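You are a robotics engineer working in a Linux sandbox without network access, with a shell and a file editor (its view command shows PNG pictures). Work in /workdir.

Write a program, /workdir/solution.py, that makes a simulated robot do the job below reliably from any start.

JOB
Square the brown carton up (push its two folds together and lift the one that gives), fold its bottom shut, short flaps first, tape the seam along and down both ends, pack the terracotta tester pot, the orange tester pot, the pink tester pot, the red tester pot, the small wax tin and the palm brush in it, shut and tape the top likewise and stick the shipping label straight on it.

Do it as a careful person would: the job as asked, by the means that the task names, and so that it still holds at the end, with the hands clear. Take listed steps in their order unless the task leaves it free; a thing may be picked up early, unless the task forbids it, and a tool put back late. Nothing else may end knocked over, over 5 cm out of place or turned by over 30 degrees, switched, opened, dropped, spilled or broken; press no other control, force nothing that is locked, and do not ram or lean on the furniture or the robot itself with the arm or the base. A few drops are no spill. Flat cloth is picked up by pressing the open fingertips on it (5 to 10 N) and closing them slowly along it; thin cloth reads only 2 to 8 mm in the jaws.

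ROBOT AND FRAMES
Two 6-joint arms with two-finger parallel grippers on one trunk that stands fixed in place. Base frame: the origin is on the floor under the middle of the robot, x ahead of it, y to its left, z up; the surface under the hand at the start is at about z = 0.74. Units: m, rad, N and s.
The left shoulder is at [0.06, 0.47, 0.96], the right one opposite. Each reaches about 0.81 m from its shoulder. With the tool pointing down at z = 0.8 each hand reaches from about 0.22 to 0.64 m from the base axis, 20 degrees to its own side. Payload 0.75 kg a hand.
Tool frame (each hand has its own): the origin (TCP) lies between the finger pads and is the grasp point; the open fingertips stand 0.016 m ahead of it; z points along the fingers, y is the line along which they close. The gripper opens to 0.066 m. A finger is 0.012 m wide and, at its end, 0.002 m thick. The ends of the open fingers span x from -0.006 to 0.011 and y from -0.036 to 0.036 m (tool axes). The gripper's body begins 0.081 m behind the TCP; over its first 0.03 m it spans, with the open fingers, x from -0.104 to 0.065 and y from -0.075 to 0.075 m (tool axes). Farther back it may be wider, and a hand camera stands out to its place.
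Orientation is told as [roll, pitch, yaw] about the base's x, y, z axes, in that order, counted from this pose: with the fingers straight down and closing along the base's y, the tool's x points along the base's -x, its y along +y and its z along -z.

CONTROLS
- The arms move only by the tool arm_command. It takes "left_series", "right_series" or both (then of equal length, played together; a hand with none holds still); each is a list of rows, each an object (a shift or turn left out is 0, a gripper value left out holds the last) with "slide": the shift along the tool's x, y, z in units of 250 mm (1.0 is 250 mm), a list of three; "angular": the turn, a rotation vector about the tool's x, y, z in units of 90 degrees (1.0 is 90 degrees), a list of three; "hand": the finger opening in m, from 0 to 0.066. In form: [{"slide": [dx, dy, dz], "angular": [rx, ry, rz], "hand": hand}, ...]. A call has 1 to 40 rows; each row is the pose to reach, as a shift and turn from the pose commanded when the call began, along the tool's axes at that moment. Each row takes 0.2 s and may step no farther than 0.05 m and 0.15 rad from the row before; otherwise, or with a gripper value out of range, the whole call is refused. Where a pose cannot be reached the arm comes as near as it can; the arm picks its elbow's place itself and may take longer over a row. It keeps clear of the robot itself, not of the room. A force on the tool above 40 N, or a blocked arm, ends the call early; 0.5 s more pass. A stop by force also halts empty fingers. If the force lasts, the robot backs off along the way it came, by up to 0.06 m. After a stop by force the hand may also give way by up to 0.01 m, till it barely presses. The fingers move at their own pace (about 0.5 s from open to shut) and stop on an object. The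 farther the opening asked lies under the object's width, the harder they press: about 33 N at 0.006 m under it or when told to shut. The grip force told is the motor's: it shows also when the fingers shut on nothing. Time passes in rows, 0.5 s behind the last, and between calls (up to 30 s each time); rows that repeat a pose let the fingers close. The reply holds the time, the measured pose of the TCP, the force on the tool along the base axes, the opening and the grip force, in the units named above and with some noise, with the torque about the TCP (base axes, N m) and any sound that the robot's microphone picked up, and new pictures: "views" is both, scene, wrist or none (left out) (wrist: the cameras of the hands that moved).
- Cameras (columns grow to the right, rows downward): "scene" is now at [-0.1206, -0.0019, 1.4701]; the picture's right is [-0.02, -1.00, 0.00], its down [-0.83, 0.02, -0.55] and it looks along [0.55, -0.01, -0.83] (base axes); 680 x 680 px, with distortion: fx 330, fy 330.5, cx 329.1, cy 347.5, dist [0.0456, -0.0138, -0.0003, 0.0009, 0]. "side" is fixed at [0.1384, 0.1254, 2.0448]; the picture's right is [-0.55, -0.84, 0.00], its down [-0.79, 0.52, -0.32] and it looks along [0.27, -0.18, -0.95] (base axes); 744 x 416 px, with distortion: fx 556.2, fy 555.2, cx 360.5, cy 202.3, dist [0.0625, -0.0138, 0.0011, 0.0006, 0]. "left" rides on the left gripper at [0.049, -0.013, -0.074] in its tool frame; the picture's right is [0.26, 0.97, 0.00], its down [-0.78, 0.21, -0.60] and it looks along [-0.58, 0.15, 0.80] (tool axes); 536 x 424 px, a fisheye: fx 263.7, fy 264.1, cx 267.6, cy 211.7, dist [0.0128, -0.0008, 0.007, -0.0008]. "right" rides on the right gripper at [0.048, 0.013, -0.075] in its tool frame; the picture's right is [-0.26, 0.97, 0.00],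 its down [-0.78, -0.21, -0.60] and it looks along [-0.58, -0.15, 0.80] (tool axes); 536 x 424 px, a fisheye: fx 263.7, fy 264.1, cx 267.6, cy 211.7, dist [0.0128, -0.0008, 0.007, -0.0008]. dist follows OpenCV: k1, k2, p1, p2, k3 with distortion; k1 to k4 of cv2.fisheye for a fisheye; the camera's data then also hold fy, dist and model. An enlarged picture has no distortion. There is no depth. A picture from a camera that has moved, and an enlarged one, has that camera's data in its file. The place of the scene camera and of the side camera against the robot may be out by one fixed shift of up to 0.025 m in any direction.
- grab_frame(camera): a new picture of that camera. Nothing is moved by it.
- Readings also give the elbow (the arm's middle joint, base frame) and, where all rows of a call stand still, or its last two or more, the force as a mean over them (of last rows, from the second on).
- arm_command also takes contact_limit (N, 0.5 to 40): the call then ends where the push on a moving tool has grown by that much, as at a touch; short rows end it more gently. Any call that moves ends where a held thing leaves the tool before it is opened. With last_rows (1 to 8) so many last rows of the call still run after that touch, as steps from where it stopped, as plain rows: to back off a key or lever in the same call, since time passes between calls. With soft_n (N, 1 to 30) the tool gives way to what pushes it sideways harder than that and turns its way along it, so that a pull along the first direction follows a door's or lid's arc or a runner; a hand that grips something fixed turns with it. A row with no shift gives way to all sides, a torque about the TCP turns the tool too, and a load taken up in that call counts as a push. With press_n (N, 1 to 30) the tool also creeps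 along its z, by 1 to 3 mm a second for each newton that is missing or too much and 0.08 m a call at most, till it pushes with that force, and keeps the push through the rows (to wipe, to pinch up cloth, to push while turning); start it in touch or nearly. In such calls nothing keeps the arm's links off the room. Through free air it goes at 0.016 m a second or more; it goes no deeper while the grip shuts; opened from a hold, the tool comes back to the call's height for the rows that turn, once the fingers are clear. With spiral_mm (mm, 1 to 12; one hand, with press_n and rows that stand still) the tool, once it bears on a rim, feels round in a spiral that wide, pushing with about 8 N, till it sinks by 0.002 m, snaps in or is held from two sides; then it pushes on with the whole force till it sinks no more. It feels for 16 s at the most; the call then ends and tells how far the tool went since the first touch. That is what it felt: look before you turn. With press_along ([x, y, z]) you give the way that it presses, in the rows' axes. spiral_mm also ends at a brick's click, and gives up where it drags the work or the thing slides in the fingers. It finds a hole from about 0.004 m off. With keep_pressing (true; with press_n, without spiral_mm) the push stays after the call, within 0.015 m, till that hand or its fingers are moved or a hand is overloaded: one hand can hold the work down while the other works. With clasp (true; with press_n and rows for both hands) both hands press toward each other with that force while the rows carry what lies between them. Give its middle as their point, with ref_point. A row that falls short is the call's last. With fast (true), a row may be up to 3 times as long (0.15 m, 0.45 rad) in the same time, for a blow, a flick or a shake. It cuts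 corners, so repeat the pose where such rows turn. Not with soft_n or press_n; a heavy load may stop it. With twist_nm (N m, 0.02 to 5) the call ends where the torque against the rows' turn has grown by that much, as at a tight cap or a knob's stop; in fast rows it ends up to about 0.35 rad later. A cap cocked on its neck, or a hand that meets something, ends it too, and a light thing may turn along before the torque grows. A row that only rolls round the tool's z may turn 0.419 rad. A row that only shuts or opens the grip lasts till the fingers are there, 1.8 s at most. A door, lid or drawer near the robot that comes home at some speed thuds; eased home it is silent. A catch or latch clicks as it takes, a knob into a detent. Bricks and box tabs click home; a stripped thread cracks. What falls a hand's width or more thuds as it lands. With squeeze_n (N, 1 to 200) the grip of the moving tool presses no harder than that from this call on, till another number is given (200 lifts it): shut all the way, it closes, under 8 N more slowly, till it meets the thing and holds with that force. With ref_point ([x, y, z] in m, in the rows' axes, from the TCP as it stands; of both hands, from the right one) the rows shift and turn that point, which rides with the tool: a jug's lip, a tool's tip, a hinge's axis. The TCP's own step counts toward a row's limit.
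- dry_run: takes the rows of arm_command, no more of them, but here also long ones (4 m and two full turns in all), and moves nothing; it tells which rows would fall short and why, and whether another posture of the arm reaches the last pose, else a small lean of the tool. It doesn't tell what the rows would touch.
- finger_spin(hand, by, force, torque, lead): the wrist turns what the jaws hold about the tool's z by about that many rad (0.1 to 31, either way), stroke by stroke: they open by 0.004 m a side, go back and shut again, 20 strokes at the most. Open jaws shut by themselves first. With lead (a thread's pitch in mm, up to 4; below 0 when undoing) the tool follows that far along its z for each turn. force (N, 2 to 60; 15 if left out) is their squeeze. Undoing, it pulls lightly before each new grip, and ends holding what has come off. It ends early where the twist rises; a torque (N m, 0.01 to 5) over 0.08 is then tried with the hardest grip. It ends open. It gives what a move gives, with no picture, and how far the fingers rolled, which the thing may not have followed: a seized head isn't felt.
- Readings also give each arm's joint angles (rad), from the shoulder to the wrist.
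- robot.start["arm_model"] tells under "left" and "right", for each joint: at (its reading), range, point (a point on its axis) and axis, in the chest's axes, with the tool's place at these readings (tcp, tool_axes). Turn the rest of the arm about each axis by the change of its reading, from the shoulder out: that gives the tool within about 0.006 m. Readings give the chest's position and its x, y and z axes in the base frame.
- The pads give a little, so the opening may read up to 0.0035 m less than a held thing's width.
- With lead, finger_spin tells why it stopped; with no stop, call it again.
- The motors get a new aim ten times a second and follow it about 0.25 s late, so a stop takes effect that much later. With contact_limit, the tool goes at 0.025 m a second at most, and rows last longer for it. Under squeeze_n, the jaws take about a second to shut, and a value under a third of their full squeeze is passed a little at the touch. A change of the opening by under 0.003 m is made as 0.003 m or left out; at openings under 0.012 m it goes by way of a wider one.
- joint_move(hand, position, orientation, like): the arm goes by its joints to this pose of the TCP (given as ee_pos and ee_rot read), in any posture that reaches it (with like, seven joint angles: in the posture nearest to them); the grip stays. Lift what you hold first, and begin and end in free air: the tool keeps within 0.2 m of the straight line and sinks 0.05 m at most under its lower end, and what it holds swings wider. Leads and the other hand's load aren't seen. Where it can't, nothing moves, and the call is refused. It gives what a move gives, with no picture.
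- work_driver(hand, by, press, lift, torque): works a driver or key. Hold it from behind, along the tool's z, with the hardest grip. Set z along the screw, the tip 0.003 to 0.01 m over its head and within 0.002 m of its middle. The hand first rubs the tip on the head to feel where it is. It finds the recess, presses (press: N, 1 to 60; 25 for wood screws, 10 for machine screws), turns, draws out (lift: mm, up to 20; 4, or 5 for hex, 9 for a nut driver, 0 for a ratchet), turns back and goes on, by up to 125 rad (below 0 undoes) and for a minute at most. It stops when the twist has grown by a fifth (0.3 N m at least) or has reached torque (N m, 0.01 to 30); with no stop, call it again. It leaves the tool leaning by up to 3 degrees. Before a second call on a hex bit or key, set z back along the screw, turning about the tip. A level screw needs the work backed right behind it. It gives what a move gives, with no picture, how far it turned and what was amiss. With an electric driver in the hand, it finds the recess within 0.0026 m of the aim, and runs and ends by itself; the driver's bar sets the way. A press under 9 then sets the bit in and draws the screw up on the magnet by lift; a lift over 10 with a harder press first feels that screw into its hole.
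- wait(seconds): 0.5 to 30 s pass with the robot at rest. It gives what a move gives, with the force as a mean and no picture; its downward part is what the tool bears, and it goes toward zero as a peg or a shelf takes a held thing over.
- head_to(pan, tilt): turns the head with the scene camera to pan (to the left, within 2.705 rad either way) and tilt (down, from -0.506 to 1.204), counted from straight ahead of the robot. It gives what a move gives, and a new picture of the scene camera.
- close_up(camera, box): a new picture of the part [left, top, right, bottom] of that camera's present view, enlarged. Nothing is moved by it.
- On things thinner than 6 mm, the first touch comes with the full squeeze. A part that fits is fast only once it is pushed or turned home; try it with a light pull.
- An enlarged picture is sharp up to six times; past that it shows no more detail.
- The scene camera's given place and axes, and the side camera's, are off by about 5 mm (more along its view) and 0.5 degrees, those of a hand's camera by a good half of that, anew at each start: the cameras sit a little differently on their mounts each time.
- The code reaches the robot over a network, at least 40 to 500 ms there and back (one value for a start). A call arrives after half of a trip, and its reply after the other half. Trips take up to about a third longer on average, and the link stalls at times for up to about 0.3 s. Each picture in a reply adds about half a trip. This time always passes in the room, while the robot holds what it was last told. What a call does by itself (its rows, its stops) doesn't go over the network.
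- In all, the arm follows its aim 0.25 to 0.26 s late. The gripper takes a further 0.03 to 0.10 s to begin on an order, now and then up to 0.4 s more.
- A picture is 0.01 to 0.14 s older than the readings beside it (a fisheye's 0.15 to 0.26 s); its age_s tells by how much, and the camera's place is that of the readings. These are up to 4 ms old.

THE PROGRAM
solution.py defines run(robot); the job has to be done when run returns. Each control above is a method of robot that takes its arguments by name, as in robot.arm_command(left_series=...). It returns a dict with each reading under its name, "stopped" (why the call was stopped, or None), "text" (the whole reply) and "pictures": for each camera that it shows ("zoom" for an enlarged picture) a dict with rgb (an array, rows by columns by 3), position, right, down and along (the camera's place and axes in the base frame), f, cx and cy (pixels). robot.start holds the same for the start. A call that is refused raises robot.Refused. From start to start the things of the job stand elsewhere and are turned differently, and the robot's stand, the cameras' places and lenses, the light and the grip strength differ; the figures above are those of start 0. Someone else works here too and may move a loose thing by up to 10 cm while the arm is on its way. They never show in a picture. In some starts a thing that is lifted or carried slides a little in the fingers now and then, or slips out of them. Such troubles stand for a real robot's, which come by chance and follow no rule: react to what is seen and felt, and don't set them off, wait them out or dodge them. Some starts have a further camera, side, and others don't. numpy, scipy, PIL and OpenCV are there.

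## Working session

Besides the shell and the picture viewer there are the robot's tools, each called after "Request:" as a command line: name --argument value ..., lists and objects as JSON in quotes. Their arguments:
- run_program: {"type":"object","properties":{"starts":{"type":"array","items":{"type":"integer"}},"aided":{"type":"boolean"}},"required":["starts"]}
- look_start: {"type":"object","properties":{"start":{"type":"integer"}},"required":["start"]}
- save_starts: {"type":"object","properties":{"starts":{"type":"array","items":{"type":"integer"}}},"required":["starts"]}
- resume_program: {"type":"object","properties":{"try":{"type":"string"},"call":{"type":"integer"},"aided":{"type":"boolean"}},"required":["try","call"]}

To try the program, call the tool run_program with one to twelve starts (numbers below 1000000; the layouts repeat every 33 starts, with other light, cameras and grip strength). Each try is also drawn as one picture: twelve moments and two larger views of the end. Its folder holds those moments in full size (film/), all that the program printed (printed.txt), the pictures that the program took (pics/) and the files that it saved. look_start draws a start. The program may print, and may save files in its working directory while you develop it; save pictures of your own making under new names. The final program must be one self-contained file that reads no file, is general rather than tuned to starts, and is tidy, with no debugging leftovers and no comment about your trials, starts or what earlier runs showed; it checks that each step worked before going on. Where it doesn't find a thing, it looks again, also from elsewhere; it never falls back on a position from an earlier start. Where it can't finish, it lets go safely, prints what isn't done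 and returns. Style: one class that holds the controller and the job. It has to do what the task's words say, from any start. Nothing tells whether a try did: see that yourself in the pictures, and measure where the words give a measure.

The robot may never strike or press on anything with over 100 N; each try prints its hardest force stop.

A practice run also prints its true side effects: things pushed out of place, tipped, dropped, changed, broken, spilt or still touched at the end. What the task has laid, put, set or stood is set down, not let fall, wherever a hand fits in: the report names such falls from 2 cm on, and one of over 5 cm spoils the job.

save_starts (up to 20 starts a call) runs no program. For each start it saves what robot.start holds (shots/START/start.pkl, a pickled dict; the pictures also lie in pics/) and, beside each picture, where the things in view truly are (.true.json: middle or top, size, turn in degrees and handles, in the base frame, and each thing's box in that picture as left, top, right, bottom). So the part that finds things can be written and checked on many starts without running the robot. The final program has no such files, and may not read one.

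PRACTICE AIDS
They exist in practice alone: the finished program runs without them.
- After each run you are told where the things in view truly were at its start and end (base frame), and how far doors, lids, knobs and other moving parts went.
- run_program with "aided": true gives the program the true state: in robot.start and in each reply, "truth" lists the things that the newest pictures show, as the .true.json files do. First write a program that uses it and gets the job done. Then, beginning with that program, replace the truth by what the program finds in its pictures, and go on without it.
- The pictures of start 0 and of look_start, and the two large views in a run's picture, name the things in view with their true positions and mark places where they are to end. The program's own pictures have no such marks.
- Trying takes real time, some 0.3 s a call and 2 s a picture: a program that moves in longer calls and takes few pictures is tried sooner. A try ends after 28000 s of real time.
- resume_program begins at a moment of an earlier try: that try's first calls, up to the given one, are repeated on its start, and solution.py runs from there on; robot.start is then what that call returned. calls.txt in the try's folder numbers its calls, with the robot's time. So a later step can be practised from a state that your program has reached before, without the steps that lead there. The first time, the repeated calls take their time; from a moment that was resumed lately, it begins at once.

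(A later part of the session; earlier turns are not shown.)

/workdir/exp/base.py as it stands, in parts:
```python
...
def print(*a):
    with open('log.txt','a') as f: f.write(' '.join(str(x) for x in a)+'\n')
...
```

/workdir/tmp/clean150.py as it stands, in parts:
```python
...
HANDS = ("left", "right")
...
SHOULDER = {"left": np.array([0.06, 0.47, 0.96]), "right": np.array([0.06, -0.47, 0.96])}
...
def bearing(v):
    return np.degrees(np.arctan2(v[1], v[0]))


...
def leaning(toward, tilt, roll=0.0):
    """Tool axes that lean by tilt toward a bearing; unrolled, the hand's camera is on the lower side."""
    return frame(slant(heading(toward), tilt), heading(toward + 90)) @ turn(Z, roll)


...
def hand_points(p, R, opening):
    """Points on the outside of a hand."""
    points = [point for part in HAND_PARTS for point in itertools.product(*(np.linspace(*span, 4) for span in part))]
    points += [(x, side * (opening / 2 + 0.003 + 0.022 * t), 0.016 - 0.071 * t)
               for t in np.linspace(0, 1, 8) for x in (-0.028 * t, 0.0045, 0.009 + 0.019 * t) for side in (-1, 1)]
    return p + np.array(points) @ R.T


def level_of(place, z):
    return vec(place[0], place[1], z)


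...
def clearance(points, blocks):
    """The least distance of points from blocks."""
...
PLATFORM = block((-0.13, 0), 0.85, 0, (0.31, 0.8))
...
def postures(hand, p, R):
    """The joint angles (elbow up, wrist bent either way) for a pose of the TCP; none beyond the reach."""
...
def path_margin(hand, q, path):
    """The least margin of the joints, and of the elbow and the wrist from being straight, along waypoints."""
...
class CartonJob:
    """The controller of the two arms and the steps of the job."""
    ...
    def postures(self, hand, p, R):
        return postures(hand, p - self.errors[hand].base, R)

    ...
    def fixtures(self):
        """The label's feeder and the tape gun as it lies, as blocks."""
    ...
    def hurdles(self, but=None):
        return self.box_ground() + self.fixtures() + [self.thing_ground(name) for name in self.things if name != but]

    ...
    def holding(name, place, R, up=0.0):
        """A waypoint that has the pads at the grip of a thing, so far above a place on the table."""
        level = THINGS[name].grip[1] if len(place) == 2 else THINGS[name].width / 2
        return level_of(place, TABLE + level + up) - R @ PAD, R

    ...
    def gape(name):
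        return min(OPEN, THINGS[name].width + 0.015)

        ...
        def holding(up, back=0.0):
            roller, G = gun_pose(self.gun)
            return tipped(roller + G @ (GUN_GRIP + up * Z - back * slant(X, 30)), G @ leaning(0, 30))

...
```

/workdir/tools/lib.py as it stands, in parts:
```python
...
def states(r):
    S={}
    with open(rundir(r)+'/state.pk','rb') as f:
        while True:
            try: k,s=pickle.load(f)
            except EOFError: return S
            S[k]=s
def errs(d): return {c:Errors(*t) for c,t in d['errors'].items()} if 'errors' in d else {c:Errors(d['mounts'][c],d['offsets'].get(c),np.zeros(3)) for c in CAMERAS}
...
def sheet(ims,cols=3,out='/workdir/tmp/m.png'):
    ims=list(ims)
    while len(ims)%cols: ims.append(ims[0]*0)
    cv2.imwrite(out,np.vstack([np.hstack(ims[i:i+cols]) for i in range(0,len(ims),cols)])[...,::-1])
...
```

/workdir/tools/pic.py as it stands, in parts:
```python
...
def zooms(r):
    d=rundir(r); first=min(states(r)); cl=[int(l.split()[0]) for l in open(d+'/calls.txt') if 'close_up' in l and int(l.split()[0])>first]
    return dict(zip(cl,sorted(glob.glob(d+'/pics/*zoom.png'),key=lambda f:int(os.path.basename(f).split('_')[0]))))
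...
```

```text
truly, parts that move: brown carton left bottom flap turns from 90 (shut) to 0 (open) degrees: 0 at the start, 0 to 104 on the way, 89.7 at the end; brown carton front bottom flap turns from 90 (shut) to 0 (open) degrees: 0 at the start, -0.6 to 90.3 on the way, 90 at the end; brown carton left wall turns from 90 (shut) to 0 (open) degrees: 2 at the start, 2 to 135 on the way, 88.7 at the end; brown carton back bottom flap turns from 90 (shut) to 0 (open) degrees: 0 at the start, 0 to 90.3 on the way, 90 at the end; brown carton left top flap turns from 90 (shut) to 0 (open) degrees: 0 at the start, 0 to 102.1 on the way, 89.9 at the end; brown carton back wall turns from 90 (shut) to 0 (open) degrees: 178 at the start, 45 to 178 on the way, 91.3 at the end; brown carton front top flap turns from 90 (shut) to 0 (open) degrees: 0 at the start, -0.3 to 90.3 on the way, 90.2 at the end; brown carton back top flap turns from 90 (shut) to 0 (open) degrees: 0 at the start, -0.1 to 90.3 on the way, 90.2 at the end
Trouble: the fingers missed the pink pot.
The carton is packed, taped and labelled.

start 42: the program ran to its end; ended at 1518 s after 908 calls; force stops 0; side effects: none; picture: runs/151_start42/film.png
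truly, at the start (base frame, m): brown carton middle [0.4, -0.091, 0.742], turned -90.0 degrees; terracotta tester pot middle [0.323, 0.061, 0.766], turned -97.0 degrees; brown carton inside top [0.356, -0.091, 0.823], turned -90.0 degrees; orange tester pot middle [0.298, 0.155, 0.766], turned -130.0 degrees; pink tester pot middle [0.401, 0.088, 0.766], turned 135.0 degrees; red tester pot middle [0.386, 0.173, 0.766], turned -68.0 degrees; small wax tin middle [0.499, 0.183, 0.754], turned -93.0 degrees; palm brush middle [0.518, 0.104, 0.771], turned -68.0 degrees; shipping label middle [0.611, 0.14, 0.815], turned -100.0 degrees; brown carton front bottom flap middle [0.309, -0.091, 0.742], turned to 0.0 degrees (shut 90.0, open 0.0); brown carton left bottom flap middle [0.313, -0.061, 0.748], turned to 0.0 degrees (shut 90.0, open 0.0); brown carton back bottom flap middle [0.308, -0.251, 0.751], turned to 0.0 degrees (shut 90.0, open 0.0); brown carton left wall middle [0.4, -0.061, 0.748], turned to 2.0 degrees (shut 90.0, open 0.0); brown carton back wall middle [0.399, -0.251, 0.751], turned to 178.0 degrees (shut 90.0, open 0.0); brown carton left top flap middle [0.488, -0.062, 0.748], turned to 0.0 degrees (shut 90.0, open 0.0); brown carton front top flap middle [0.492, -0.092, 0.742], turned to 0.0 degrees (shut 90.0, open 0.0)
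truly, at the end (base frame, m): brown carton middle [0.473, -0.146, 0.792], turned -59.0 degrees; terracotta tester pot middle [0.435, -0.179, 0.769], turned -98.0 degrees; orange tester pot middle [0.366, -0.213, 0.769], turned 33.0 degrees; pink tester pot middle [0.466, -0.224, 0.773], turned 65.0 degrees; red tester pot middle [0.402, -0.263, 0.773], turned 133.0 degrees; small wax tin middle [0.402, -0.122, 0.761], turned -82.0 degrees; palm brush middle [0.335, -0.159, 0.778], turned 9.0 degrees; shipping label middle [0.378, -0.203, 0.845], turned -148.0 degrees; red tape gun middle [0.467, -0.469, 0.769], turned 4.0 degrees; spindle middle [0.365, -0.765, 0.808], turned -90.0 degrees; brown carton right top flap middle [0.44, -0.251, 0.839], turned to 89.9 degrees (shut 90.0, open 0.0); brown carton back top flap middle [0.369, -0.212, 0.843], turned to 90.2 degrees (shut 90.0, open 0.0); brown carton back wall middle [0.335, -0.234, 0.792], turned to 91.2 degrees (shut 90.0, open 0.0); brown carton right wall middle [0.462, -0.285, 0.792], turned to 88.8 degrees (shut 90.0, open 0.0); spindle middle [0.365, -0.825, 0.808], turned -90.0 degrees; brown carton back bottom flap middle [0.369, -0.212, 0.742], turned to 90.0 degrees (shut 90.0, open 0.0)
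truly, parts that move: brown carton front bottom flap turns from 90 (shut) to 0 (open) degrees: 0 at the start, -0.5 to 90.3 on the way, 90 at the end; brown carton left bottom flap turns from 90 (shut) to 0 (open) degrees: 0 at the start, 0 to 104.4 on the way, 89.7 at the end; brown carton back bottom flap turns from 90 (shut) to 0 (open) degrees: 0 at the start, -0.2 to 90.3 on the way, 90 at the end; brown carton left wall turns from 90 (shut) to 0 (open) degrees: 2 at the start, 2 to 134.3 on the way, 88.8 at the end; brown carton back wall turns from 90 (shut) to 0 (open) degrees: 178 at the start, 45.7 to 178 on the way, 91.2 at the end; brown carton left top flap turns from 90 (shut) to 0 (open) degrees: 0 at the start, 0 to 104.5 on the way, 89.9 at the end; brown carton front top flap turns from 90 (shut) to 0 (open) degrees: 0 at the start, -0.7 to 90.3 on the way, 90.2 at the end; brown carton back top flap turns from 90 (shut) to 0 (open) degrees: 0 at the start, -0.2 to 90.3 on the way, 90.2 at the end
Trouble: the left hand can't reach [0.569 0.03  0.783].
Trouble: the folds didn't give.
The carton is packed, taped and labelled.

start 44: the program ran to its end; ended at 1843 s after 879 calls; force stops 0; side effects: none; picture: runs/151_start44/film.png
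truly, at the start (base frame, m): terracotta tester pot middle [0.287, 0.023, 0.766], turned -173.0 degrees; brown carton inside top [0.385, -0.155, 0.823], turned -90.0 degrees; orange tester pot middle [0.375, 0.084, 0.766], turned -106.0 degrees; pink tester pot middle [0.312, 0.179, 0.766], turned -93.0 degrees; red tester pot middle [0.478, 0.029, 0.766], turned -67.0 degrees; small wax tin middle [0.36, 0.007, 0.754], turned -111.0 degrees; palm brush middle [0.536, 0.181, 0.771], turned 161.0 degrees; shipping label middle [0.59, 0.075, 0.815], turned -90.0 degrees; brown carton left bottom flap middle [0.343, -0.125, 0.748], turned to 0.0 degrees (shut 90.0, open 0.0); brown carton left wall middle [0.43, -0.125, 0.748], turned to 2.0 degrees (shut 90.0, open 0.0); brown carton front bottom flap middle [0.339, -0.155, 0.742], turned to 0.0 degrees (shut 90.0, open 0.0); brown carton left top flap middle [0.517, -0.125, 0.748], turned to 0.0 degrees (shut 90.0, open 0.0); brown carton back bottom flap middle [0.339, -0.315, 0.751], turned to 0.0 degrees (shut 90.0, open 0.0); brown carton back wall middle [0.43, -0.315, 0.751], turned to 178.0 degrees (shut 90.0, open 0.0); brown carton front top flap middle [0.521, -0.155, 0.742], turned to 0.0 degrees (shut 90.0, open 0.0); brown carton back top flap middle [0.521, -0.315, 0.751], turned to 0.0 degrees (shut 90.0, open 0.0)
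truly, at the end (base frame, m): brown carton middle [0.469, -0.146, 0.792], turned -59.0 degrees; terracotta tester pot middle [0.444, -0.174, 0.769], turned 130.0 degrees; orange tester pot middle [0.364, -0.22, 0.769], turned 46.0 degrees; pink tester pot middle [0.468, -0.224, 0.773], turned -157.0 degrees; red tester pot middle [0.398, -0.265, 0.773], turned 139.0 degrees; small wax tin middle [0.402, -0.116, 0.761], turned -131.0 degrees; palm brush middle [0.338, -0.157, 0.778], turned -84.0 degrees; shipping label middle [0.369, -0.206, 0.845], turned -148.0 degrees; red tape gun middle [0.465, -0.564, 0.769], turned 9.0 degrees; brown carton right top flap middle [0.435, -0.252, 0.839], turned to 89.9 degrees (shut 90.0, open 0.0); brown carton back top flap middle [0.366, -0.213, 0.843], turned to 90.2 degrees (shut 90.0, open 0.0); brown carton back wall middle [0.331, -0.234, 0.792], turned to 91.8 degrees (shut 90.0, open 0.0); brown carton right wall middle [0.457, -0.286, 0.792], turned to 88.2 degrees (shut 90.0, open 0.0); spindle middle [0.365, -0.815, 0.808], turned -90.0 degrees; brown carton back bottom flap middle [0.366, -0.213, 0.742], turned to 90.0 degrees (shut 90.0, open 0.0); spindle middle [0.365, -0.875, 0.808], turned -90.0 degrees
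truly, parts that move: brown carton left bottom flap turns from 90 (shut) to 0 (open) degrees: 0 at the start, 0 to 103.9 on the way, 89.7 at the end; brown carton left wall turns from 90 (shut) to 0 (open) degrees: 2 at the start, 2 to 134.9 on the way, 88.2 at the end; brown carton front bottom flap turns from 90 (shut) to 0 (open) degrees: 0 at the start, -0.3 to 90.3 on the way, 90 at the end; brown carton left top flap turns from 90 (shut) to 0 (open) degrees: 0 at the start, 0 to 104 on the way, 89.9 at the end; brown carton back bottom flap turns from 90 (shut) to 0 (open) degrees: 0 at the start, 0 to 90.3 on the way, 90 at the end; brown carton back wall turns from 90 (shut) to 0 (open) degrees: 178 at the start, 45.1 to 178 on the way, 91.8 at the end; brown carton front top flap turns from 90 (shut) to 0 (open) degrees: 0 at the start, -0.7 to 90.3 on the way, 90.2 at the end; brown carton back top flap turns from 90 (shut) to 0 (open) degrees: 0 at the start, 0 to 90.3 on the way, 90.2 at the end
The carton is packed, taped and labelled.

start 45: the program ran to its end; ended at 1640 s after 896 calls; force stops 0; side effects: none; picture: runs/151_start45/film.png
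truly, at the start (base frame, m): brown carton middle [0.416, -0.19, 0.742], turned -51.0 degrees; terracotta tester pot middle [0.353, -0.009, 0.766], turned 14.0 degrees; brown carton inside top [0.381, -0.218, 0.823], turned -51.0 degrees; orange tester pot middle [0.311, 0.167, 0.766], turned 172.0 degrees; pink tester pot middle [0.307, 0.091, 0.766], turned -28.0 degrees; red tester pot middle [0.421, 0.057, 0.766], turned -91.0 degrees; small wax tin middle [0.395, 0.146, 0.754], turned 63.0 degrees; palm brush middle [0.504, 0.046, 0.771], turned 138.0 degrees; shipping label middle [0.638, 0.098, 0.815], turned -114.0 degrees; brown carton left wall middle [0.397, -0.167, 0.748], turned to 2.0 degrees (shut 90.0, open 0.0); brown carton left bottom flap middle [0.329, -0.221, 0.748], turned to 0.0 degrees (shut 90.0, open 0.0); brown carton front bottom flap middle [0.344, -0.247, 0.742], turned to 0.0 degrees (shut 90.0, open 0.0); brown carton left top flap middle [0.465, -0.112, 0.748], turned to 0.0 degrees (shut 90.0, open 0.0); brown carton front top flap middle [0.487, -0.134, 0.742], turned to 0.0 degrees (shut 90.0, open 0.0); brown carton back wall middle [0.515, -0.315, 0.751], turned to 178.0 degrees (shut 90.0, open 0.0); brown carton back bottom flap middle [0.444, -0.372, 0.751], turned to 0.0 degrees (shut 90.0, open 0.0)
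truly, at the end (base frame, m): brown carton middle [0.464, -0.149, 0.792], turned -60.0 degrees; terracotta tester pot middle [0.438, -0.176, 0.769], turned -33.0 degrees; brown carton inside top [0.393, -0.19, 0.748], turned -60.0 degrees; orange tester pot middle [0.354, -0.22, 0.769], turned -67.0 degrees; pink tester pot middle [0.461, -0.227, 0.773], turned -108.0 degrees; red tester pot middle [0.393, -0.264, 0.773], turned 105.0 degrees; small wax tin middle [0.396, -0.113, 0.761], turned 80.0 degrees; palm brush middle [0.33, -0.159, 0.778], turned 177.0 degrees; shipping label middle [0.371, -0.203, 0.845], turned -149.0 degrees; brown carton right top flap middle [0.429, -0.255, 0.839], turned to 89.9 degrees (shut 90.0, open 0.0); brown carton back top flap middle [0.36, -0.215, 0.843], turned to 90.2 degrees (shut 90.0, open 0.0); brown carton back wall middle [0.324, -0.235, 0.792], turned to 91.7 degrees (shut 90.0, open 0.0); brown carton right wall middle [0.45, -0.289, 0.792], turned to 88.3 degrees (shut 90.0, open 0.0); spindle middle [0.365, -0.815, 0.808], turned -90.0 degrees; red tape gun middle [0.518, -0.598, 0.769], turned -1.0 degrees; brown carton back bottom flap middle [0.36, -0.215, 0.742], turned to 90.0 degrees (shut 90.0, open 0.0)
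truly, parts that move: brown carton left wall turns from 90 (shut) to 0 (open) degrees: 2 at the start, 2 to 135 on the way, 88.3 at the end; brown carton left bottom flap turns from 90 (shut) to 0 (open) degrees: 0 at the start, 0 to 103.8 on the way, 89.7 at the end; brown carton front bottom flap turns from 90 (shut) to 0 (open) degrees: 0 at the start, 0 to 90.3 on the way, 90 at the end; brown carton left top flap turns from 90 (shut) to 0 (open) degrees: 0 at the start, 0 to 101.1 on the way, 89.9 at the end; brown carton front top flap turns from 90 (shut) to 0 (open) degrees: 0 at the start, -0.5 to 90.3 on the way, 90.2 at the end; brown carton back wall turns from 90 (shut) to 0 (open) degrees: 178 at the start, 45 to 178 on the way, 91.7 at the end; brown carton back bottom flap turns from 90 (shut) to 0 (open) degrees: 0 at the start, 0 to 90.3 on the way, 90 at the end; brown carton back top flap turns from 90 (shut) to 0 (open) degrees: 0 at the start, 0 to 90.3 on the way, 90.2 at the end
Trouble: the red pot is not where it was.
The carton is packed, taped and labelled.

start 47: the program ran to its end; ended at 2357 s after 1527 calls; force stops 0; side effects: none; picture: runs/151_start47/film.png
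truly, at the start (base frame, m): brown carton middle [0.433, -0.185, 0.742], turned -69.0 degrees; terracotta tester pot middle [0.317, 0.06, 0.766], turned 131.0 degrees; brown carton inside top [0.391, -0.201, 0.823], turned -69.0 degrees; orange tester pot middle [0.292, 0.185, 0.766], turned 35.0 degrees; pink tester pot middle [0.403, -0.006, 0.766], turned -156.0 degrees; red tester pot middle [0.512, 0.069, 0.766], turned 18.0 degrees; small wax tin middle [0.411, 0.082, 0.754], turned -22.0 degrees; palm brush middle [0.325, -0.023, 0.771], turned 12.0 degrees; shipping label middle [0.618, 0.059, 0.815], turned -78.0 degrees; brown carton left wall middle [0.422, -0.156, 0.748], turned to 2.0 degrees (shut 90.0, open 0.0); brown carton left bottom flap middle [0.34, -0.188, 0.748], turned to 0.0 degrees (shut 90.0, open 0.0); brown carton left top flap middle [0.503, -0.125, 0.748], turned to 0.0 degrees (shut 90.0, open 0.0); brown carton front bottom flap middle [0.347, -0.217, 0.742], turned to 0.0 degrees (shut 90.0, open 0.0); label feeder middle [0.644, 0.065, 0.777], turned -78.0 degrees; brown carton front top flap middle [0.518, -0.152, 0.742], turned to 0.0 degrees (shut 90.0, open 0.0); brown carton back bottom flap middle [0.405, -0.367, 0.751], turned to 0.0 degrees (shut 90.0, open 0.0)
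truly, at the end (base frame, m): brown carton middle [0.463, -0.144, 0.792], turned -60.0 degrees; terracotta tester pot middle [0.429, -0.176, 0.769], turned 131.0 degrees; brown carton inside top [0.392, -0.185, 0.748], turned -60.0 degrees; orange tester pot middle [0.355, -0.216, 0.769], turned -175.0 degrees; pink tester pot middle [0.456, -0.223, 0.773], turned 139.0 degrees; red tester pot middle [0.39, -0.261, 0.773], turned 173.0 degrees; small wax tin middle [0.391, -0.119, 0.761], turned 10.0 degrees; palm brush middle [0.328, -0.158, 0.778], turned 132.0 degrees; shipping label middle [0.618, 0.059, 0.815], turned -78.0 degrees; red tape gun middle [0.455, -0.383, 0.789], turned -18.0 degrees; brown carton back top flap middle [0.352, -0.214, 0.868], turned to 52.6 degrees (shut 90.0, open 0.0); brown carton right top flap middle [0.428, -0.249, 0.84], turned to 88.4 degrees (shut 90.0, open 0.0); brown carton right wall middle [0.45, -0.283, 0.792], turned to 88.4 degrees (shut 90.0, open 0.0); brown carton back wall middle [0.324, -0.23, 0.792], turned to 91.6 degrees (shut 90.0, open 0.0); spindle middle [0.365, -0.815, 0.808], turned -90.0 degrees; brown carton right bottom flap middle [0.428, -0.249, 0.745], turned to 89.7 degrees (shut 90.0, open 0.0)
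truly, parts that move: brown carton left wall turns from 90 (shut) to 0 (open) degrees: 2 at the start, 2 to 104.5 on the way, 88.4 at the end; brown carton left bottom flap turns from 90 (shut) to 0 (open) degrees: 0 at the start, 0 to 103.3 on the way, 89.7 at the end; brown carton left top flap turns from 90 (shut) to 0 (open) degrees: 0 at the start, 0 to 103.5 on the way, 88.4 at the end; brown carton front bottom flap turns from 90 (shut) to 0 (open) degrees: 0 at the start, -0.2 to 90.3 on the way, 90 at the end; brown carton front top flap turns from 90 (shut) to 0 (open) degrees: 0 at the start, -4 to 90.3 on the way, 52.6 at the end; brown carton back bottom flap turns from 90 (shut) to 0 (open) degrees: 0 at the start, 0 to 90.3 on the way, 90 at the end; brown carton back wall turns from 90 (shut) to 0 (open) degrees: 178 at the start, 45 to 178 on the way, 91.6 at the end; brown carton back top flap turns from 90 (shut) to 0 (open) degrees: 0 at the start, -1.1 to 90.3 on the way, 52.6 at the end
Trouble: stopped in row 11 (right hand): the held thing left the tool; the commanded pose is now the measured one.
Trouble: the tape gun is not to be seen.
Trouble: the tape gun is not to be seen.
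Trouble: the tape gun is not to be seen.
Trouble: the tape gun is not to be seen.
Trouble: stopped in row 2 (left hand): the held thing left the tool; the commanded pose is now the measured one.
Trouble: stopped in row 6 (right hand): the held thing left the tool; the commanded pose is now the measured one.
Trouble: stopped in row 8 (right hand): the held thing left the tool; the commanded pose is now the measured one.
Trouble: the tape gun is not to be seen.
Trouble: the tape gun is not to be seen.
Trouble: the tape gun is not to be seen.
the tape gun is not to be seen
Trouble: the tape gun is not to be seen.
Trouble: the tape gun is not to be seen.
Trouble: the tape gun is not to be seen.
Trouble: the tape gun is not to be seen.
Trouble: the tape gun is not to be seen.
Trouble: the tape gun is not to be seen.
Trouble: the tape gun is not to be seen.
the tape gun is not to be seen
Trouble: the tape gun is not to be seen.
Trouble: the tape gun is not to be seen.
Trouble: the tape gun is not to be seen.
Trouble: the tape gun is not to be seen.
Trouble: the tape gun is not to be seen.
Trouble: the tape gun is not to be seen.
Trouble: the tape gun is not to be seen.
the tape gun is not to be seen
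Trouble: the tape gun is not to be seen.
Trouble: the tape gun is not to be seen.
Trouble: the tape gun is not to be seen.
Trouble: the tape gun is not to be seen.
Trouble: the tape gun is not to be seen.
Trouble: the tape gun is not to be seen.
Trouble: the tape gun is not to be seen.
the tape gun is not to be seen
Trouble: the tape gun is not to be seen.
Trouble: the tape gun is not to be seen.
Trouble: the tape gun is not to be seen.
Trouble: the tape gun is not to be seen.
Stopped, as the tape doesn't lie as it should. Not done: taping the top; labelling; putting the tape gun back.

start 48: the program ran to its end; ended at 1454 s after 847 calls; force stops 0; side effects: none; picture: runs/151_start48/film.png
truly, at the start (base frame, m): brown carton middle [0.41, -0.064, 0.742], turned -84.0 degrees; terracotta tester pot middle [0.459, 0.24, 0.766], turned -99.0 degrees; brown carton inside top [0.366, -0.068, 0.823], turned -84.0 degrees; orange tester pot middle [0.356, 0.135, 0.766], turned 143.0 degrees; pink tester pot middle [0.455, 0.143, 0.766], turned -168.0 degrees; red tester pot middle [0.375, 0.229, 0.766], turned -15.0 degrees; small wax tin middle [0.554, 0.262, 0.754], turned -87.0 degrees; palm brush middle [0.521, 0.11, 0.771], turned -6.0 degrees; shipping label middle [0.658, 0.174, 0.815], turned -71.0 degrees; brown carton left bottom flap middle [0.32, -0.043, 0.748], turned to 0.0 degrees (shut 90.0, open 0.0); brown carton front bottom flap middle [0.32, -0.073, 0.742], turned to 0.0 degrees (shut 90.0, open 0.0); brown carton left wall middle [0.407, -0.034, 0.748], turned to 2.0 degrees (shut 90.0, open 0.0); brown carton back bottom flap middle [0.336, -0.232, 0.751], turned to 0.0 degrees (shut 90.0, open 0.0); brown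 carton back wall middle [0.427, -0.223, 0.751], turned to 178.0 degrees (shut 90.0, open 0.0); brown carton left top flap middle [0.494, -0.025, 0.748], turned to 0.0 degrees (shut 90.0, open 0.0); brown carton front top flap middle [0.501, -0.054, 0.742], turned to 0.0 degrees (shut 90.0, open 0.0)
truly, at the end (base frame, m): brown carton middle [0.464, -0.147, 0.792], turned -59.0 degrees; terracotta tester pot middle [0.436, -0.167, 0.769], turned -136.0 degrees; brown carton inside top [0.394, -0.189, 0.748], turned -59.0 degrees; orange tester pot middle [0.356, -0.222, 0.769], turned -61.0 degrees; pink tester pot middle [0.462, -0.228, 0.773], turned 124.0 degrees; red tester pot middle [0.395, -0.265, 0.773], turned -177.0 degrees; small wax tin middle [0.397, -0.119, 0.761], turned -54.0 degrees; palm brush middle [0.327, -0.159, 0.778], turned 106.0 degrees; shipping label middle [0.364, -0.205, 0.845], turned -151.0 degrees; spindle middle [0.415, -0.715, 0.808], turned -90.0 degrees; brown carton right top flap middle [0.43, -0.253, 0.839], turned to 89.9 degrees (shut 90.0, open 0.0); spindle middle [0.415, -0.775, 0.808], turned -90.0 degrees; brown carton back top flap middle [0.361, -0.215, 0.843], turned to 90.2 degrees (shut 90.0, open 0.0); brown carton back wall middle [0.326, -0.235, 0.792], turned to 92.0 degrees (shut 90.0, open 0.0); brown carton right wall middle [0.452, -0.288, 0.792], turned to 88.0 degrees (shut 90.0, open 0.0); red tape gun middle [0.539, -0.515, 0.769], turned 1.0 degrees
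truly, parts that move: brown carton left bottom flap turns from 90 (shut) to 0 (open) degrees: 0 at the start, 0 to 104.2 on the way, 89.7 at the end; brown carton front bottom flap turns from 90 (shut) to 0 (open) degrees: 0 at the start, -0.5 to 90.3 on the way, 90 at the end; brown carton left wall turns from 90 (shut) to 0 (open) degrees: 2 at the start, 2 to 135 on the way, 88 at the end; brown carton back bottom flap turns from 90 (shut) to 0 (open) degrees: 0 at the start, 0 to 90.3 on the way, 90 at the end; brown carton back wall turns from 90 (shut) to 0 (open) degrees: 178 at the start, 45 to 178 on the way, 92 at the end; brown carton left top flap turns from 90 (shut) to 0 (open) degrees: 0 at the start, 0 to 100.7 on the way, 89.9 at the end; brown carton front top flap turns from 90 (shut) to 0 (open) degrees: 0 at the start, 0 to 90.3 on the way, 90.2 at the end; brown carton right bottom flap turns from 90 (shut) to 0 (open) degrees: -0 at the start, -0 to 101.2 on the way, 89.7 at the end
Trouble: the wax tin is not where it was.
The carton is packed, taped and labelled.

start 50: the program ran to its end; ended at 1495 s after 843 calls; force stops 0; side effects: none; picture: runs/151_start50/film.png
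truly, at the start (base frame, m): terracotta tester pot middle [0.313, -0.02, 0.766], turned -139.0 degrees; brown carton inside top [0.435, -0.105, 0.823], turned -90.0 degrees; orange tester pot middle [0.423, 0.21, 0.766], turned -6.0 degrees; pink tester pot middle [0.336, 0.102, 0.766], turned -94.0 degrees; red tester pot middle [0.351, 0.224, 0.766], turned 89.0 degrees; small wax tin middle [0.459, 0.082, 0.754], turned 91.0 degrees; palm brush middle [0.511, 0.21, 0.771], turned 144.0 degrees; shipping label middle [0.64, 0.125, 0.815], turned -90.0 degrees; brown carton left bottom flap middle [0.393, -0.075, 0.748], turned to 0.0 degrees (shut 90.0, open 0.0); brown carton front bottom flap middle [0.389, -0.105, 0.742], turned to 0.0 degrees (shut 90.0, open 0.0); brown carton back bottom flap middle [0.389, -0.265, 0.751], turned to 0.0 degrees (shut 90.0, open 0.0); brown carton left wall middle [0.48, -0.075, 0.748], turned to 2.0 degrees (shut 90.0, open 0.0); brown carton back wall middle [0.48, -0.265, 0.751], turned to 178.0 degrees (shut 90.0, open 0.0); brown carton left top flap middle [0.567, -0.075, 0.748], turned to 0.0 degrees (shut 90.0, open 0.0); brown carton front top flap middle [0.571, -0.105, 0.742], turned to 0.0 degrees (shut 90.0, open 0.0); brown carton back top flap middle [0.571, -0.265, 0.751], turned to 0.0 degrees (shut 90.0, open 0.0)
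truly, at the end (base frame, m): brown carton middle [0.465, -0.143, 0.792], turned -58.0 degrees; terracotta tester pot middle [0.435, -0.172, 0.769], turned -178.0 degrees; orange tester pot middle [0.363, -0.217, 0.769], turned 103.0 degrees; pink tester pot middle [0.462, -0.218, 0.773], turned -166.0 degrees; small wax tin middle [0.393, -0.114, 0.761], turned 102.0 degrees; palm brush middle [0.33, -0.157, 0.778], turned -125.0 degrees; shipping label middle [0.366, -0.203, 0.845], turned -147.0 degrees; spindle middle [0.415, -0.765, 0.808], turned -90.0 degrees; brown carton right top flap middle [0.433, -0.249, 0.839], turned to 89.9 degrees (shut 90.0, open 0.0); red tape gun middle [0.518, -0.516, 0.769], turned 11.0 degrees; brown carton back top flap middle [0.363, -0.212, 0.843], turned to 90.2 degrees (shut 90.0, open 0.0); brown carton back wall middle [0.328, -0.234, 0.792], turned to 92.0 degrees (shut 90.0, open 0.0); brown carton right wall middle [0.456, -0.283, 0.792], turned to 88.1 degrees (shut 90.0, open 0.0); spindle middle [0.415, -0.825, 0.808], turned -90.0 degrees; brown carton back bottom flap middle [0.363, -0.212, 0.742], turned to 90.0 degrees (shut 90.0, open 0.0); brown carton front top flap middle [0.43, -0.164, 0.843], turned to 90.2 degrees (shut 90.0, open 0.0)
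truly, parts that move: brown carton left bottom flap turns from 90 (shut) to 0 (open) degrees: 0 at the start, 0 to 105.6 on the way, 89.7 at the end; brown carton front bottom flap turns from 90 (shut) to 0 (open) degrees: 0 at the start, 0 to 90.3 on the way, 90 at the end; brown carton back bottom flap turns from 90 (shut) to 0 (open) degrees: 0 at the start, -0.9 to 90.3 on the way, 90 at the end; brown carton left wall turns from 90 (shut) to 0 (open) degrees: 2 at the start, 2 to 134.7 on the way, 88 at the end; brown carton back wall turns from 90 (shut) to 0 (open) degrees: 178 at the start, 45.3 to 178 on the way, 92 at the end; brown carton left top flap turns from 90 (shut) to 0 (open) degrees: 0 at the start, 0 to 101.9 on the way, 89.9 at the end; brown carton front top flap turns from 90 (shut) to 0 (open) degrees: 0 at the start, -0.2 to 90.3 on the way, 90.2 at the end; brown carton back top flap turns from 90 (shut) to 0 (open) degrees: 0 at the start, 0 to 90.3 on the way, 90.2 at the end
The carton is packed, taped and labelled.
```

```bash
cd /workdir; grep -v "^  @\|seeks\|things" runs/151_start47/log.txt | grep -n -i "gun\|left the tool\|thud\|strip\|hold q" | cut -c1-170 | head -48; grep -o "red tape gun.\{0,40\}" runs/151_start47/log.txt | uniq -c
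```

```text
3:  #56 gun [ 0.439 -0.542  4.128] err 4 -2 0.1
35:#229 t=454 real=562 > take_gun
36:  #232 gun [ 0.439 -0.542  4.15 ] 
38:#242 t=475 real=597 > start_strip
39:  hold q 0.86 40.3 [-2  0  0]
41:#261 t=514 real=665 > finish_strip
45:#286 t=574 real=747 > put_gun_back
46:   #290 ['stopped in row 11 (right hand): the held thing left the tool; the commanded pose is now the measured one']
47:   #290 heard ['thud']
48:#290 !! put_gun_back: stopped in row 11 (right hand): the held thing left the tool; the commanded pose is now the measured one
49:#294 t=597 real=769 > take_gun
50:#306 !! take_gun: the tape gun is not to be seen
52:#310 t=621 real=791 > take_gun
53:#322 !! take_gun: the tape gun is not to be seen
55:#326 t=644 real=813 > take_gun
56:#338 !! take_gun: the tape gun is not to be seen
58:#342 t=667 real=835 > take_gun
59:#354 !! take_gun: the tape gun is not to be seen
73:   #435 ['stopped in row 2 (left hand): the held thing left the tool; the commanded pose is now the measured one']
74:#435 !! pick: stopped in row 2 (left hand): the held thing left the tool; the commanded pose is now the measured one
92:   #580 ['stopped in row 6 (right hand): the held thing left the tool; the commanded pose is now the measured one']
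93:#580 !! pick: stopped in row 6 (right hand): the held thing left the tool; the commanded pose is now the measured one
119:   #792 ['stopped in row 8 (right hand): the held thing left the tool; the commanded pose is now the measured one']
120:   #792 heard ['thud']
121:#792 !! pick: stopped in row 8 (right hand): the held thing left the tool; the commanded pose is now the measured one
143:#942 t=1502 real=1749 > take_gun
144:#954 !! take_gun: the tape gun is not to be seen
147:#959 t=1525 real=1795 > take_gun
148:#971 !! take_gun: the tape gun is not to be seen
151:#976 t=1548 real=1842 > take_gun
152:#988 !! take_gun: the tape gun is not to be seen
156:#1000 t=1584 real=1895 > take_gun
157:#1012 !! take_gun: the tape gun is not to be seen
159:#1016 t=1606 real=1915 > take_gun
160:#1028 !! take_gun: the tape gun is not to be seen
162:#1032 t=1628 real=1936 > take_gun
163:#1044 !! take_gun: the tape gun is not to be seen
165:#1048 t=1650 real=1956 > take_gun
166:#1060 !! take_gun: the tape gun is not to be seen
175:#1091 t=1724 real=2035 > take_gun
176:#1103 !! take_gun: the tape gun is not to be seen
179:#1108 t=1747 real=2073 > take_gun
180:#1120 !! take_gun: the tape gun is not to be seen
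183:#1125 t=1769 real=2111 > take_gun
184:#1137 !! take_gun: the tape gun is not to be seen
188:#1149 t=1805 real=2156 > take_gun
189:#1161 !! take_gun: the tape gun is not to be seen
191:#1165 t=1827 real=2173 > take_gun
      2 red tape gun [0.473, -0.522, 0.769] y4.0 t0 | Bb=0 B
      2 red tape gun [0.473, -0.522, 0.769] y4.0 t0 | Fb=0 F
      1 red tape gun [0.45, -0.392, 0.789] y-9.0 t90 | Fb=90
      1 red tape gun [0.455, -0.377, 0.789] y-24.0 t90 | Bt=
      1 red tape gun [0.455, -0.382, 0.789] y-19.0 t90 | Bt=
     20 red tape gun [0.455, -0.383, 0.789] y-18.0 t90 | Bt=
```

```bash
cd /workdir && cut -c1-230 runs/151_start33/log.txt | head -40; cat src/45_carry.py; sed -n 1,62p src/50_square.py
```

```text
  #8 flat [  0.531  -0.28  -99.99 ] err -7 -16 -0.2
  #55 flat [   0.532   -0.28  -100.002] err -7 -16 -0.3
  #58 gun [ 0.425 -0.561 -8.293] err 2 -4 -0.3
  #61 label [ 0.611  0.026 12.386] err 1 -7 0.4
  #62 flat [  0.541  -0.268 -99.74 ] err 2 -5 0.0
  seeks  87 87 89 87 78 62
  #70 things ora[453,136]e[4,-7] pin[294,-8]e[3,-5] red[376,7]e[3,-5] ter[331,-86]e[3,-5] wax[464,29]e[2,-6] pal[322,-192]e[3,-4]
#72 t=121 real=171 > pick left palm brush 0.035
  #77 confirm [-3  4] q 0.70 err [ 0 -1]
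  #91 lowered to 0 at [370  90]
#97 t=174 real=217 > pick left terracotta pot 0.035
  #102 confirm [-1  3] q 0.88 err [ 2 -2]
  #116 lowered to 0 at [290 110]
#122 t=208 real=256 > pick left pink pot 0.035
  #127 confirm [0 2] q 0.86 err [ 3 -2]
  #141 lowered to -1 at [550 130]
#147 t=241 real=296 > pick right red pot 0.035
  #152 confirm [0 1] q 0.86 err [ 4 -5]
  #166 lowered to -1 at [ 290 -610]
#172 t=278 real=342 > pick left wax tin 0.035
  confirm q 0.00
#177 !! pick: the wax tin is not where it was
#177 t=286 real=351 > let_go left
#181 t=294 real=357 > let_go right
  #186 flat [  0.541  -0.268 -99.726] err 2 -5 0.0
  seeks  80 87 88 88 46 54
  #194 things ora[453,136]e[4,-7] pal[371,87]e[3,-6] ter[290,108]e[3,-5] pin[551,123]e[3,-7] red[291,-609]e[0,-2] wax[554,-4]e[-1,-8]
#196 t=298 real=376 > let_go left
#200 t=305 real=379 > let_go right
  #205 flat [  0.541  -0.268 -99.713] err 2 -5 0.0
  seeks  80 87 88 88 48 54
  #213 things ora[453,136]e[4,-7] pal[371,87]e[3,-6] ter[290,108]e[3,-5] pin[551,123]e[3,-7] red[291,-609]e[0,-2] wax[554,-3]e[-1,-7]
#215 t=308 real=398 > let_go left
#219 t=315 real=402 > let_go right
  #224 flat [  0.541  -0.268 -99.741] err 2 -5 0.0
  seeks  80 87 88 88 47 55
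  #232 things ora[453,136]e[4,-7] pal[371,87]e[3,-6] ter[290,108]e[3,-5] pin[551,123]e[3,-7] red[291,-609]e[0,-2] wax[554,-3]e[-1,-7]
#234 t=318 real=422 > let_go left
#238 t=326 real=424 > let_go right
  #243 flat [  0.541  -0.268 -99.73 ] err 2 -5 0.0

    # ------------------------------------------------------------------ moving the things

    def box_ground(self, flaps=FLAP):
        return [] if self.rim is None else [block(self.rim, self.rim[2] + flaps, CARD, (LENGTH / 2, WIDTH / 2), self.axis)]

    def fixtures(self):
        """The label's feeder and the tape gun as it lies, as blocks."""
        blocks = []
        if self.label is not None:
            blocks += [block(self.label + 0.014 * heading(self.label[2]), LABEL_LEVEL, 0, (0.072, 0.06), heading(self.label[2]))]
        if self.gun is not None:
            roller, G = gun_pose(self.gun)
            blocks += [block(roller + G @ GUN_ROLL, 0.797, 0.054), block(roller + G @ vec(-0.23, 0.0345, 0), 0.785, 0, (0.065, 0.011), G[:, 0]),
                       block(roller + G @ vec(-0.03, 0.015, 0), 0.795, 0.02, (0.03, 0), G @ heading(-27))]
        return blocks

    def thing_ground(self, name):
        thing, place = THINGS[name], self.things[name]
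        if len(place) == 2:
            return block(place, TABLE + thing.height, thing.width / 2)
        return block(place, TABLE + thing.width, 0, (thing.height / 2, thing.width / 2), heading(place[2]))

    def hurdles(self, but=None):
        return self.box_ground() + self.fixtures() + [self.thing_ground(name) for name in self.things if name != but]

    @staticmethod
    def holding(name, place, R, up=0.0):
        """A waypoint that has the pads at the grip of a thing, so far above a place on the table."""
        level = THINGS[name].grip[1] if len(place) == 2 else THINGS[name].width / 2
        return level_of(place, TABLE + level + up) - R @ PAD, R

    @staticmethod
    def gape(name):
        return min(OPEN, THINGS[name].width + 0.015)

    def grasp(self, hand, name, place, tilt, rise, slack=18, least=0.003):
        """The best axes of the tool, at a tilt, with which a hand can come down on a thing and lift it; None if there are none."""
        rated, others = [], self.hurdles(name) + [PLATFORM]
        for aside in range(-180, 180, 6):
            toward = bearing(level_of(place, 0) - SHOULDER[hand]) + aside
            askew = 0 if len(place) == 2 else abs(wrap(toward - place[2], 180))
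            if askew <= slack:
                path = [self.holding(name, place, leaning(toward, tilt), up) for up in (rise, 0)]
                reach = min((path_margin(hand, q, path) for q in postures(hand, *path[0])[:1]), default=-1.0)
                room = clearance(hand_points(*path[1], self.gape(name)), others) if reach > 0.03 else -1.0
                if room > least:
                    rated.append((min(room, 0.02) / 0.02 + min(reach, 0.2) / 0.4 - abs(aside) / 400 - askew / 40, path[0][1]))
        return max(rated, key=lambda entry: entry[0], default=(0, None))[1]

    def pick(self, hand, name, R, rise):
        """Takes a thing by its grip, once the hand's camera has seen it there."""
        thing, over, place = THINGS[name], self.hurdles(), self.things.pop(name)
        self.approach({hand: [self.holding(name, place, R, up) for up in (max(rise, 0.09), 0.06)]}, self.gape(name), over)
        self.make_up(hand)
        eye = self.aim[hand][0] + R @ HAND_CAMERA
        place = self.confirm(hand, name, lambda x: thing_parts(name, x, eye), place, TABLE + thing.height / 2, 0.2)
        self.follow({hand: [self.holding(name, place, R, 0.035)]}, speed=0.08)
        self.make_up(hand)
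        self.follow({hand: [self.holding(name, place, R)]}, speed=0.06)
        self.grip(hand, 0.0, squeeze_n=22)
        if not thing.grip[0] - 0.009 < self.opening(hand) < thing.width + 0.006:
            raise RuntimeError(f"the fingers missed the {name}")
        self.carried, self.slipped = (hand, name, place, R), None
        self.ease(hand)
        self.follow({hand: [self.holding(name, place, R, 0.02)]}, speed=0.05)
        self.follow({hand: [self.holding(name, place, R, rise)]}, speed=0.12)

    def lower(self, hand, name, place, R, rise, floor=0.0):
        """Takes a held thing over a place and lowers it till it rests; gives the height at which it does."""
        def at(up):
            return self.holding(name, place, R, up)

        self.swing({hand: [at(rise), at(floor)]}, speed=0.15, over=self.hurdles())
        self.make_up(hand)
        for up in (0.075, 0.055, 0.04, 0.025, 0.012, 0.001, -0.009, -0.016):
            if floor + up < rise:
                self.follow({hand: [at(floor + up)]}, speed=0.08 if up > 0.07 else 0.04)
                if up > 0.07:
                    self.make_up(hand)
                elif self.held_back(hand)[2] > 0.007:
                    up += self.held_back(hand)[2]
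                    self.follow({hand: [at(floor + up - 0.002)]})
                    break
        return floor + up

    def release(self, hand, name, rise):
        if self.opening(hand) < 0.02:
            raise RuntimeError(f"the {name} was lost")
        self.grip(hand, THINGS[name].width + 0.009, squeeze_n=200)
        self.carried = None
        self.shift(hand, rise * Z, speed=0.1)
        self.ease(hand)

    def put(self, hand, name, place, R):
        self.release(hand, name, 0.09 - self.lower(hand, name, place, R, 0.035))
        self.things[name] = place

    def free_spots(self, name, zones):
        """Places on the bare table, clear of zones, where a thing can stand or lie as it does."""
        others = self.hurdles(name)
        leftmost = max([self.label[1] + 0.03] + [place[1] for place in self.things.values()])
        turns = [()] if len(self.things[name]) == 2 else range(0, 180, 20)
        for top in self.table_views(TABLE):
            bare = cv2.blur(top["seen"]["table"], (33, 33))[::10, ::10] > 0.9
            for spot in top["grid"][::10, ::10][bare]:
                if 0.285 < spot[0] < 0.62 and spot[1] < leftmost and clearance(spot[None], zones) > 0 and clearance(spot[None], others) > 0.05:
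                    yield from (np.r_[spot[:2], yaw] for yaw in turns)

    def shift_thing(self, name, spots):
        """Sets a thing on the first of the spots that a hand can take it to."""
        def takings(least):
            every = [(hand, tilt, self.grasp(hand, name, self.things[name], tilt, 0.09, least=least))
                     for hand in HANDS for tilt in (15, 30, 38, 46, 54)]
            return [way for way in every if way[2] is not None]

        ways = takings(0.003) or takings(-0.004)
        for spot in spots:
            for hand, tilt, taking in ways:
                putting = self.grasp(hand, name, spot, tilt, 0.09, 3)
                if putting is not None:
                    self.pick(hand, name, taking, 0.035)
                    self.put(hand, name, spot, putting)
                    return self.park(hand, over=self.hurdles())
        raise RuntimeError(f"no hand can move the {name} aside")

    # ------------------------------------------------------------------ squaring the carton up

    def tip_of(self, hand):
        p, R = self.pose(hand)
        return p + R @ TIP

    def flat_way(self, place):
        """The ground that the flat carton sweeps on its way to a place, with that where the box is worked on, as blocks."""
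        way = [self.flat + t * vec(*(place - self.flat)[:2], wrap(place[2] - self.flat[2])) for t in np.linspace(0.15, 1, 7)]
        return [block(at, 1.0, 0, ((LENGTH + WIDTH) / 2, HEIGHT / 2 + FLAP), heading(at[2])) for at in way]

    def rate_place(self, place):
        """What speaks against squaring the carton at a place, and the things that are in the way of it."""
        left, right, corner = fold_holds(place)
        paths = {"left": [left(-0.012, 0.1), left(-0.012, 0), left(SHOVE, 0.01, 50)],
                 "right": [right(0.392, 0.1), right(0.39, 0), corner(55, 0), corner(95, 0, slid=SHOVE), corner(133, 0, slid=SHOVE, tilt=0)]}
        reach = min(best_margin(hand, [path]) for hand, path in paths.items())
        if reach < 0.05:
            return np.inf, []
        lowest = [left(-0.012, 0), left(0.03, 0.009, 30), left(0.06, 0.009, 38), right(0.39, 0)]
        hands = np.concatenate([hand_points(*waypoint[:2], 0.04) for waypoint in lowest])
        way = self.flat_way(place)
        outlines = np.concatenate([outline(ground) for ground in way])
        room = min(clearance(np.r_[hands, outlines], self.fixtures()), max(outline(way[0])[:, 0].max(), 0.6) + 0.01 - outlines[:, 0].max())
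        names = [name for name, spot in self.things.items() if clearance(hands, [self.thing_ground(name)]) < 0.016
                 or clearance(level_of(spot, TABLE)[None], way + WORK_GROUND) < THINGS[name].width / 2 + 0.025]
        return len(names) + abs(place[2] + 72) / 15 + 5 * max(0.2 - reach, 0) + 400 * max(0.01 - room, 0) + 20 * max(0.35 - left(0, 0)[0][0], 0), names

    def make_room(self):
        """Chooses where to square the carton, takes the things out of the way and drags it there."""
        def can_stand_up(place):
            centre = level_of(place, TABLE + WIDTH / 2) + 0.03 * heading(place[2])
            return best_margin("right", standing_up(centre, heading(place[2] + 4), TABLE + HEIGHT / 2 + FLAP)) > 0.1

        self.find_flat()
        self.find_things()
        places = [vec(*(vec(x, y, 0) + (LENGTH + WIDTH) / 2 * heading(yaw))[:2], yaw)
                  for x in np.arange(0.32, 0.41, 0.02) for y in np.arange(-0.1, 0.07, 0.015) for yaw in (-66, -73, -80)]
        places.sort(key=lambda place: self.rate_place(place)[0] + np.linalg.norm((place - self.flat)[:2]))
        place = next(filter(can_stand_up, places))
        zones = [(*ground[:3], 0.055, 1.0) for ground in self.flat_way(place) + WORK_GROUND]
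        zones += [block(place - 0.235 * heading(place[2]), 1.0, 0.095), block(place + 0.22 * heading(place[2]), 1.0, 0.11),
                  block(self.gun - 0.04 * heading(self.gun[2]), 1.0, 0.11)]
        for name in sorted(self.rate_place(place)[1], key=lambda name: self.things[name][1]):
            spots = self.free_spots(name, zones)
            self.shift_thing(name, sorted(spots, key=lambda spot: np.linalg.norm(spot[:2] - self.things[name][:2])))
        self.move_flat(place)

    def move_flat(self, place):
        """Drags and turns the flat carton by turns, so that it keeps to the straight way."""
        start, angle, behind = self.flat, max(abs(wrap(place[2] - self.flat[2])), 1), 1
        for _ in range(30):
            self.find_flat()
            left = wrap(place[2] - self.flat[2])
            behind = np.clip((abs(left) - 16) / angle, 0, behind)
            shift = level_of(place + behind * (start - place) - self.flat, 0)
            if np.linalg.norm(shift) > (0.03 if abs(left) > 4 else 0.008) and abs(left) < behind * angle + 18:
                self.drag_flat(shift * min(0.055 / np.linalg.norm(shift), 1))
            elif abs(left) > 4:
                self.turn_flat(np.clip(left, -16, 16))
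            else:
```

```bash
cd /workdir && cat > tmp/t.py <<'E'
from tools.pic import *
S=states('151_33'); d=pickle.loads(S[194]); b=CartonJob.__new__(CartonJob); b.__dict__.update(d); b.errors=errs(d)
name='wax tin'; place=b.things[name]; print(place,b.label)
for hand in HANDS:
  for tilt in (0,15,30,38,46,54,62):
    o=[]
    for aside in range(-180,180,6):
        toward=bearing(level_of(place,0)-SHOULDER[hand])+aside
        path=[b.holding(name,place,leaning(toward,tilt),up) for up in (.09,0)]
        reach=min((path_margin(hand,q,path) for q in postures(hand,*path[0])[:1]),default=-1.)
        if reach>0:
            P=hand_points(*path[1],b.gape(name))
            o.append((round(1e3*clearance(P,b.hurdles(name)+[PLATFORM])),round(1e3*clearance(P,b.fixtures())),aside,round(toward),round(reach,2)))
    print(hand,tilt,sorted(o)[::-1][:3], len(o))
z=zooms('151_33'); print([k for k in z if 186<k<197])
ims=[cv2.imread(z[k])[...,::-1] for k in z if 186<k<197]
sheet([cv2.resize(i,(400,400)) for i in ims[:1]+ims[6:7]+ims[-2:-1]],3)
E
./py tmp/t.py
```

```text
[ 0.554 -0.004] [ 0.611  0.026 12.386]
left 0 [] 0
left 15 [] 0
left 30 [(-27, -27, 18, -26, np.float64(0.04)), (-29, -29, 12, -32, np.float64(0.06)), (-31, -31, 6, -38, np.float64(0.08))] 7
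left 38 [(-16, -16, 36, -8, np.float64(0.02)), (-19, -19, 30, -14, np.float64(0.07)), (-22, -22, 24, -20, np.float64(0.11))] 13
left 46 [(-13, -13, 42, -2, np.float64(0.01)), (-17, -17, 36, -8, np.float64(0.07)), (-20, -20, 30, -14, np.float64(0.12))] 15
left 54 [(-14, -14, 42, -2, np.float64(0.02)), (-17, -17, 36, -8, np.float64(0.08)), (-20, -20, 30, -14, np.float64(0.13))] 15
left 62 [(-14, -14, 42, -2, np.float64(0.01)), (-17, -17, 36, -8, np.float64(0.07)), (-20, -20, 30, -14, np.float64(0.12))] 14
right 0 [] 0
right 15 [] 0
right 30 [(-8, -8, -24, 19, np.float64(0.05)), (-10, -10, -18, 25, np.float64(0.07)), (-12, -12, -12, 31, np.float64(0.09))] 9
right 38 [(-5, -5, -30, 13, np.float64(0.1)), (-8, -8, -36, 7, np.float64(0.05)), (-9, -9, -24, 19, np.float64(0.13))] 13
right 46 [(-5, -5, -30, 13, np.float64(0.14)), (-8, -8, -36, 7, np.float64(0.1)), (-9, -9, -24, 19, np.float64(0.17))] 15
right 54 [(-6, -6, -30, 13, np.float64(0.15)), (-8, -8, -36, 7, np.float64(0.1)), (-9, -9, -24, 19, np.float64(0.18))] 15
right 62 [(-6, -6, -30, 13, np.float64(0.13)), (-8, -8, -36, 7, np.float64(0.09)), (-9, -9, -24, 19, np.float64(0.17))] 14
[187, 188, 189, 190, 191, 192, 193, 194, 195, 196]
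```

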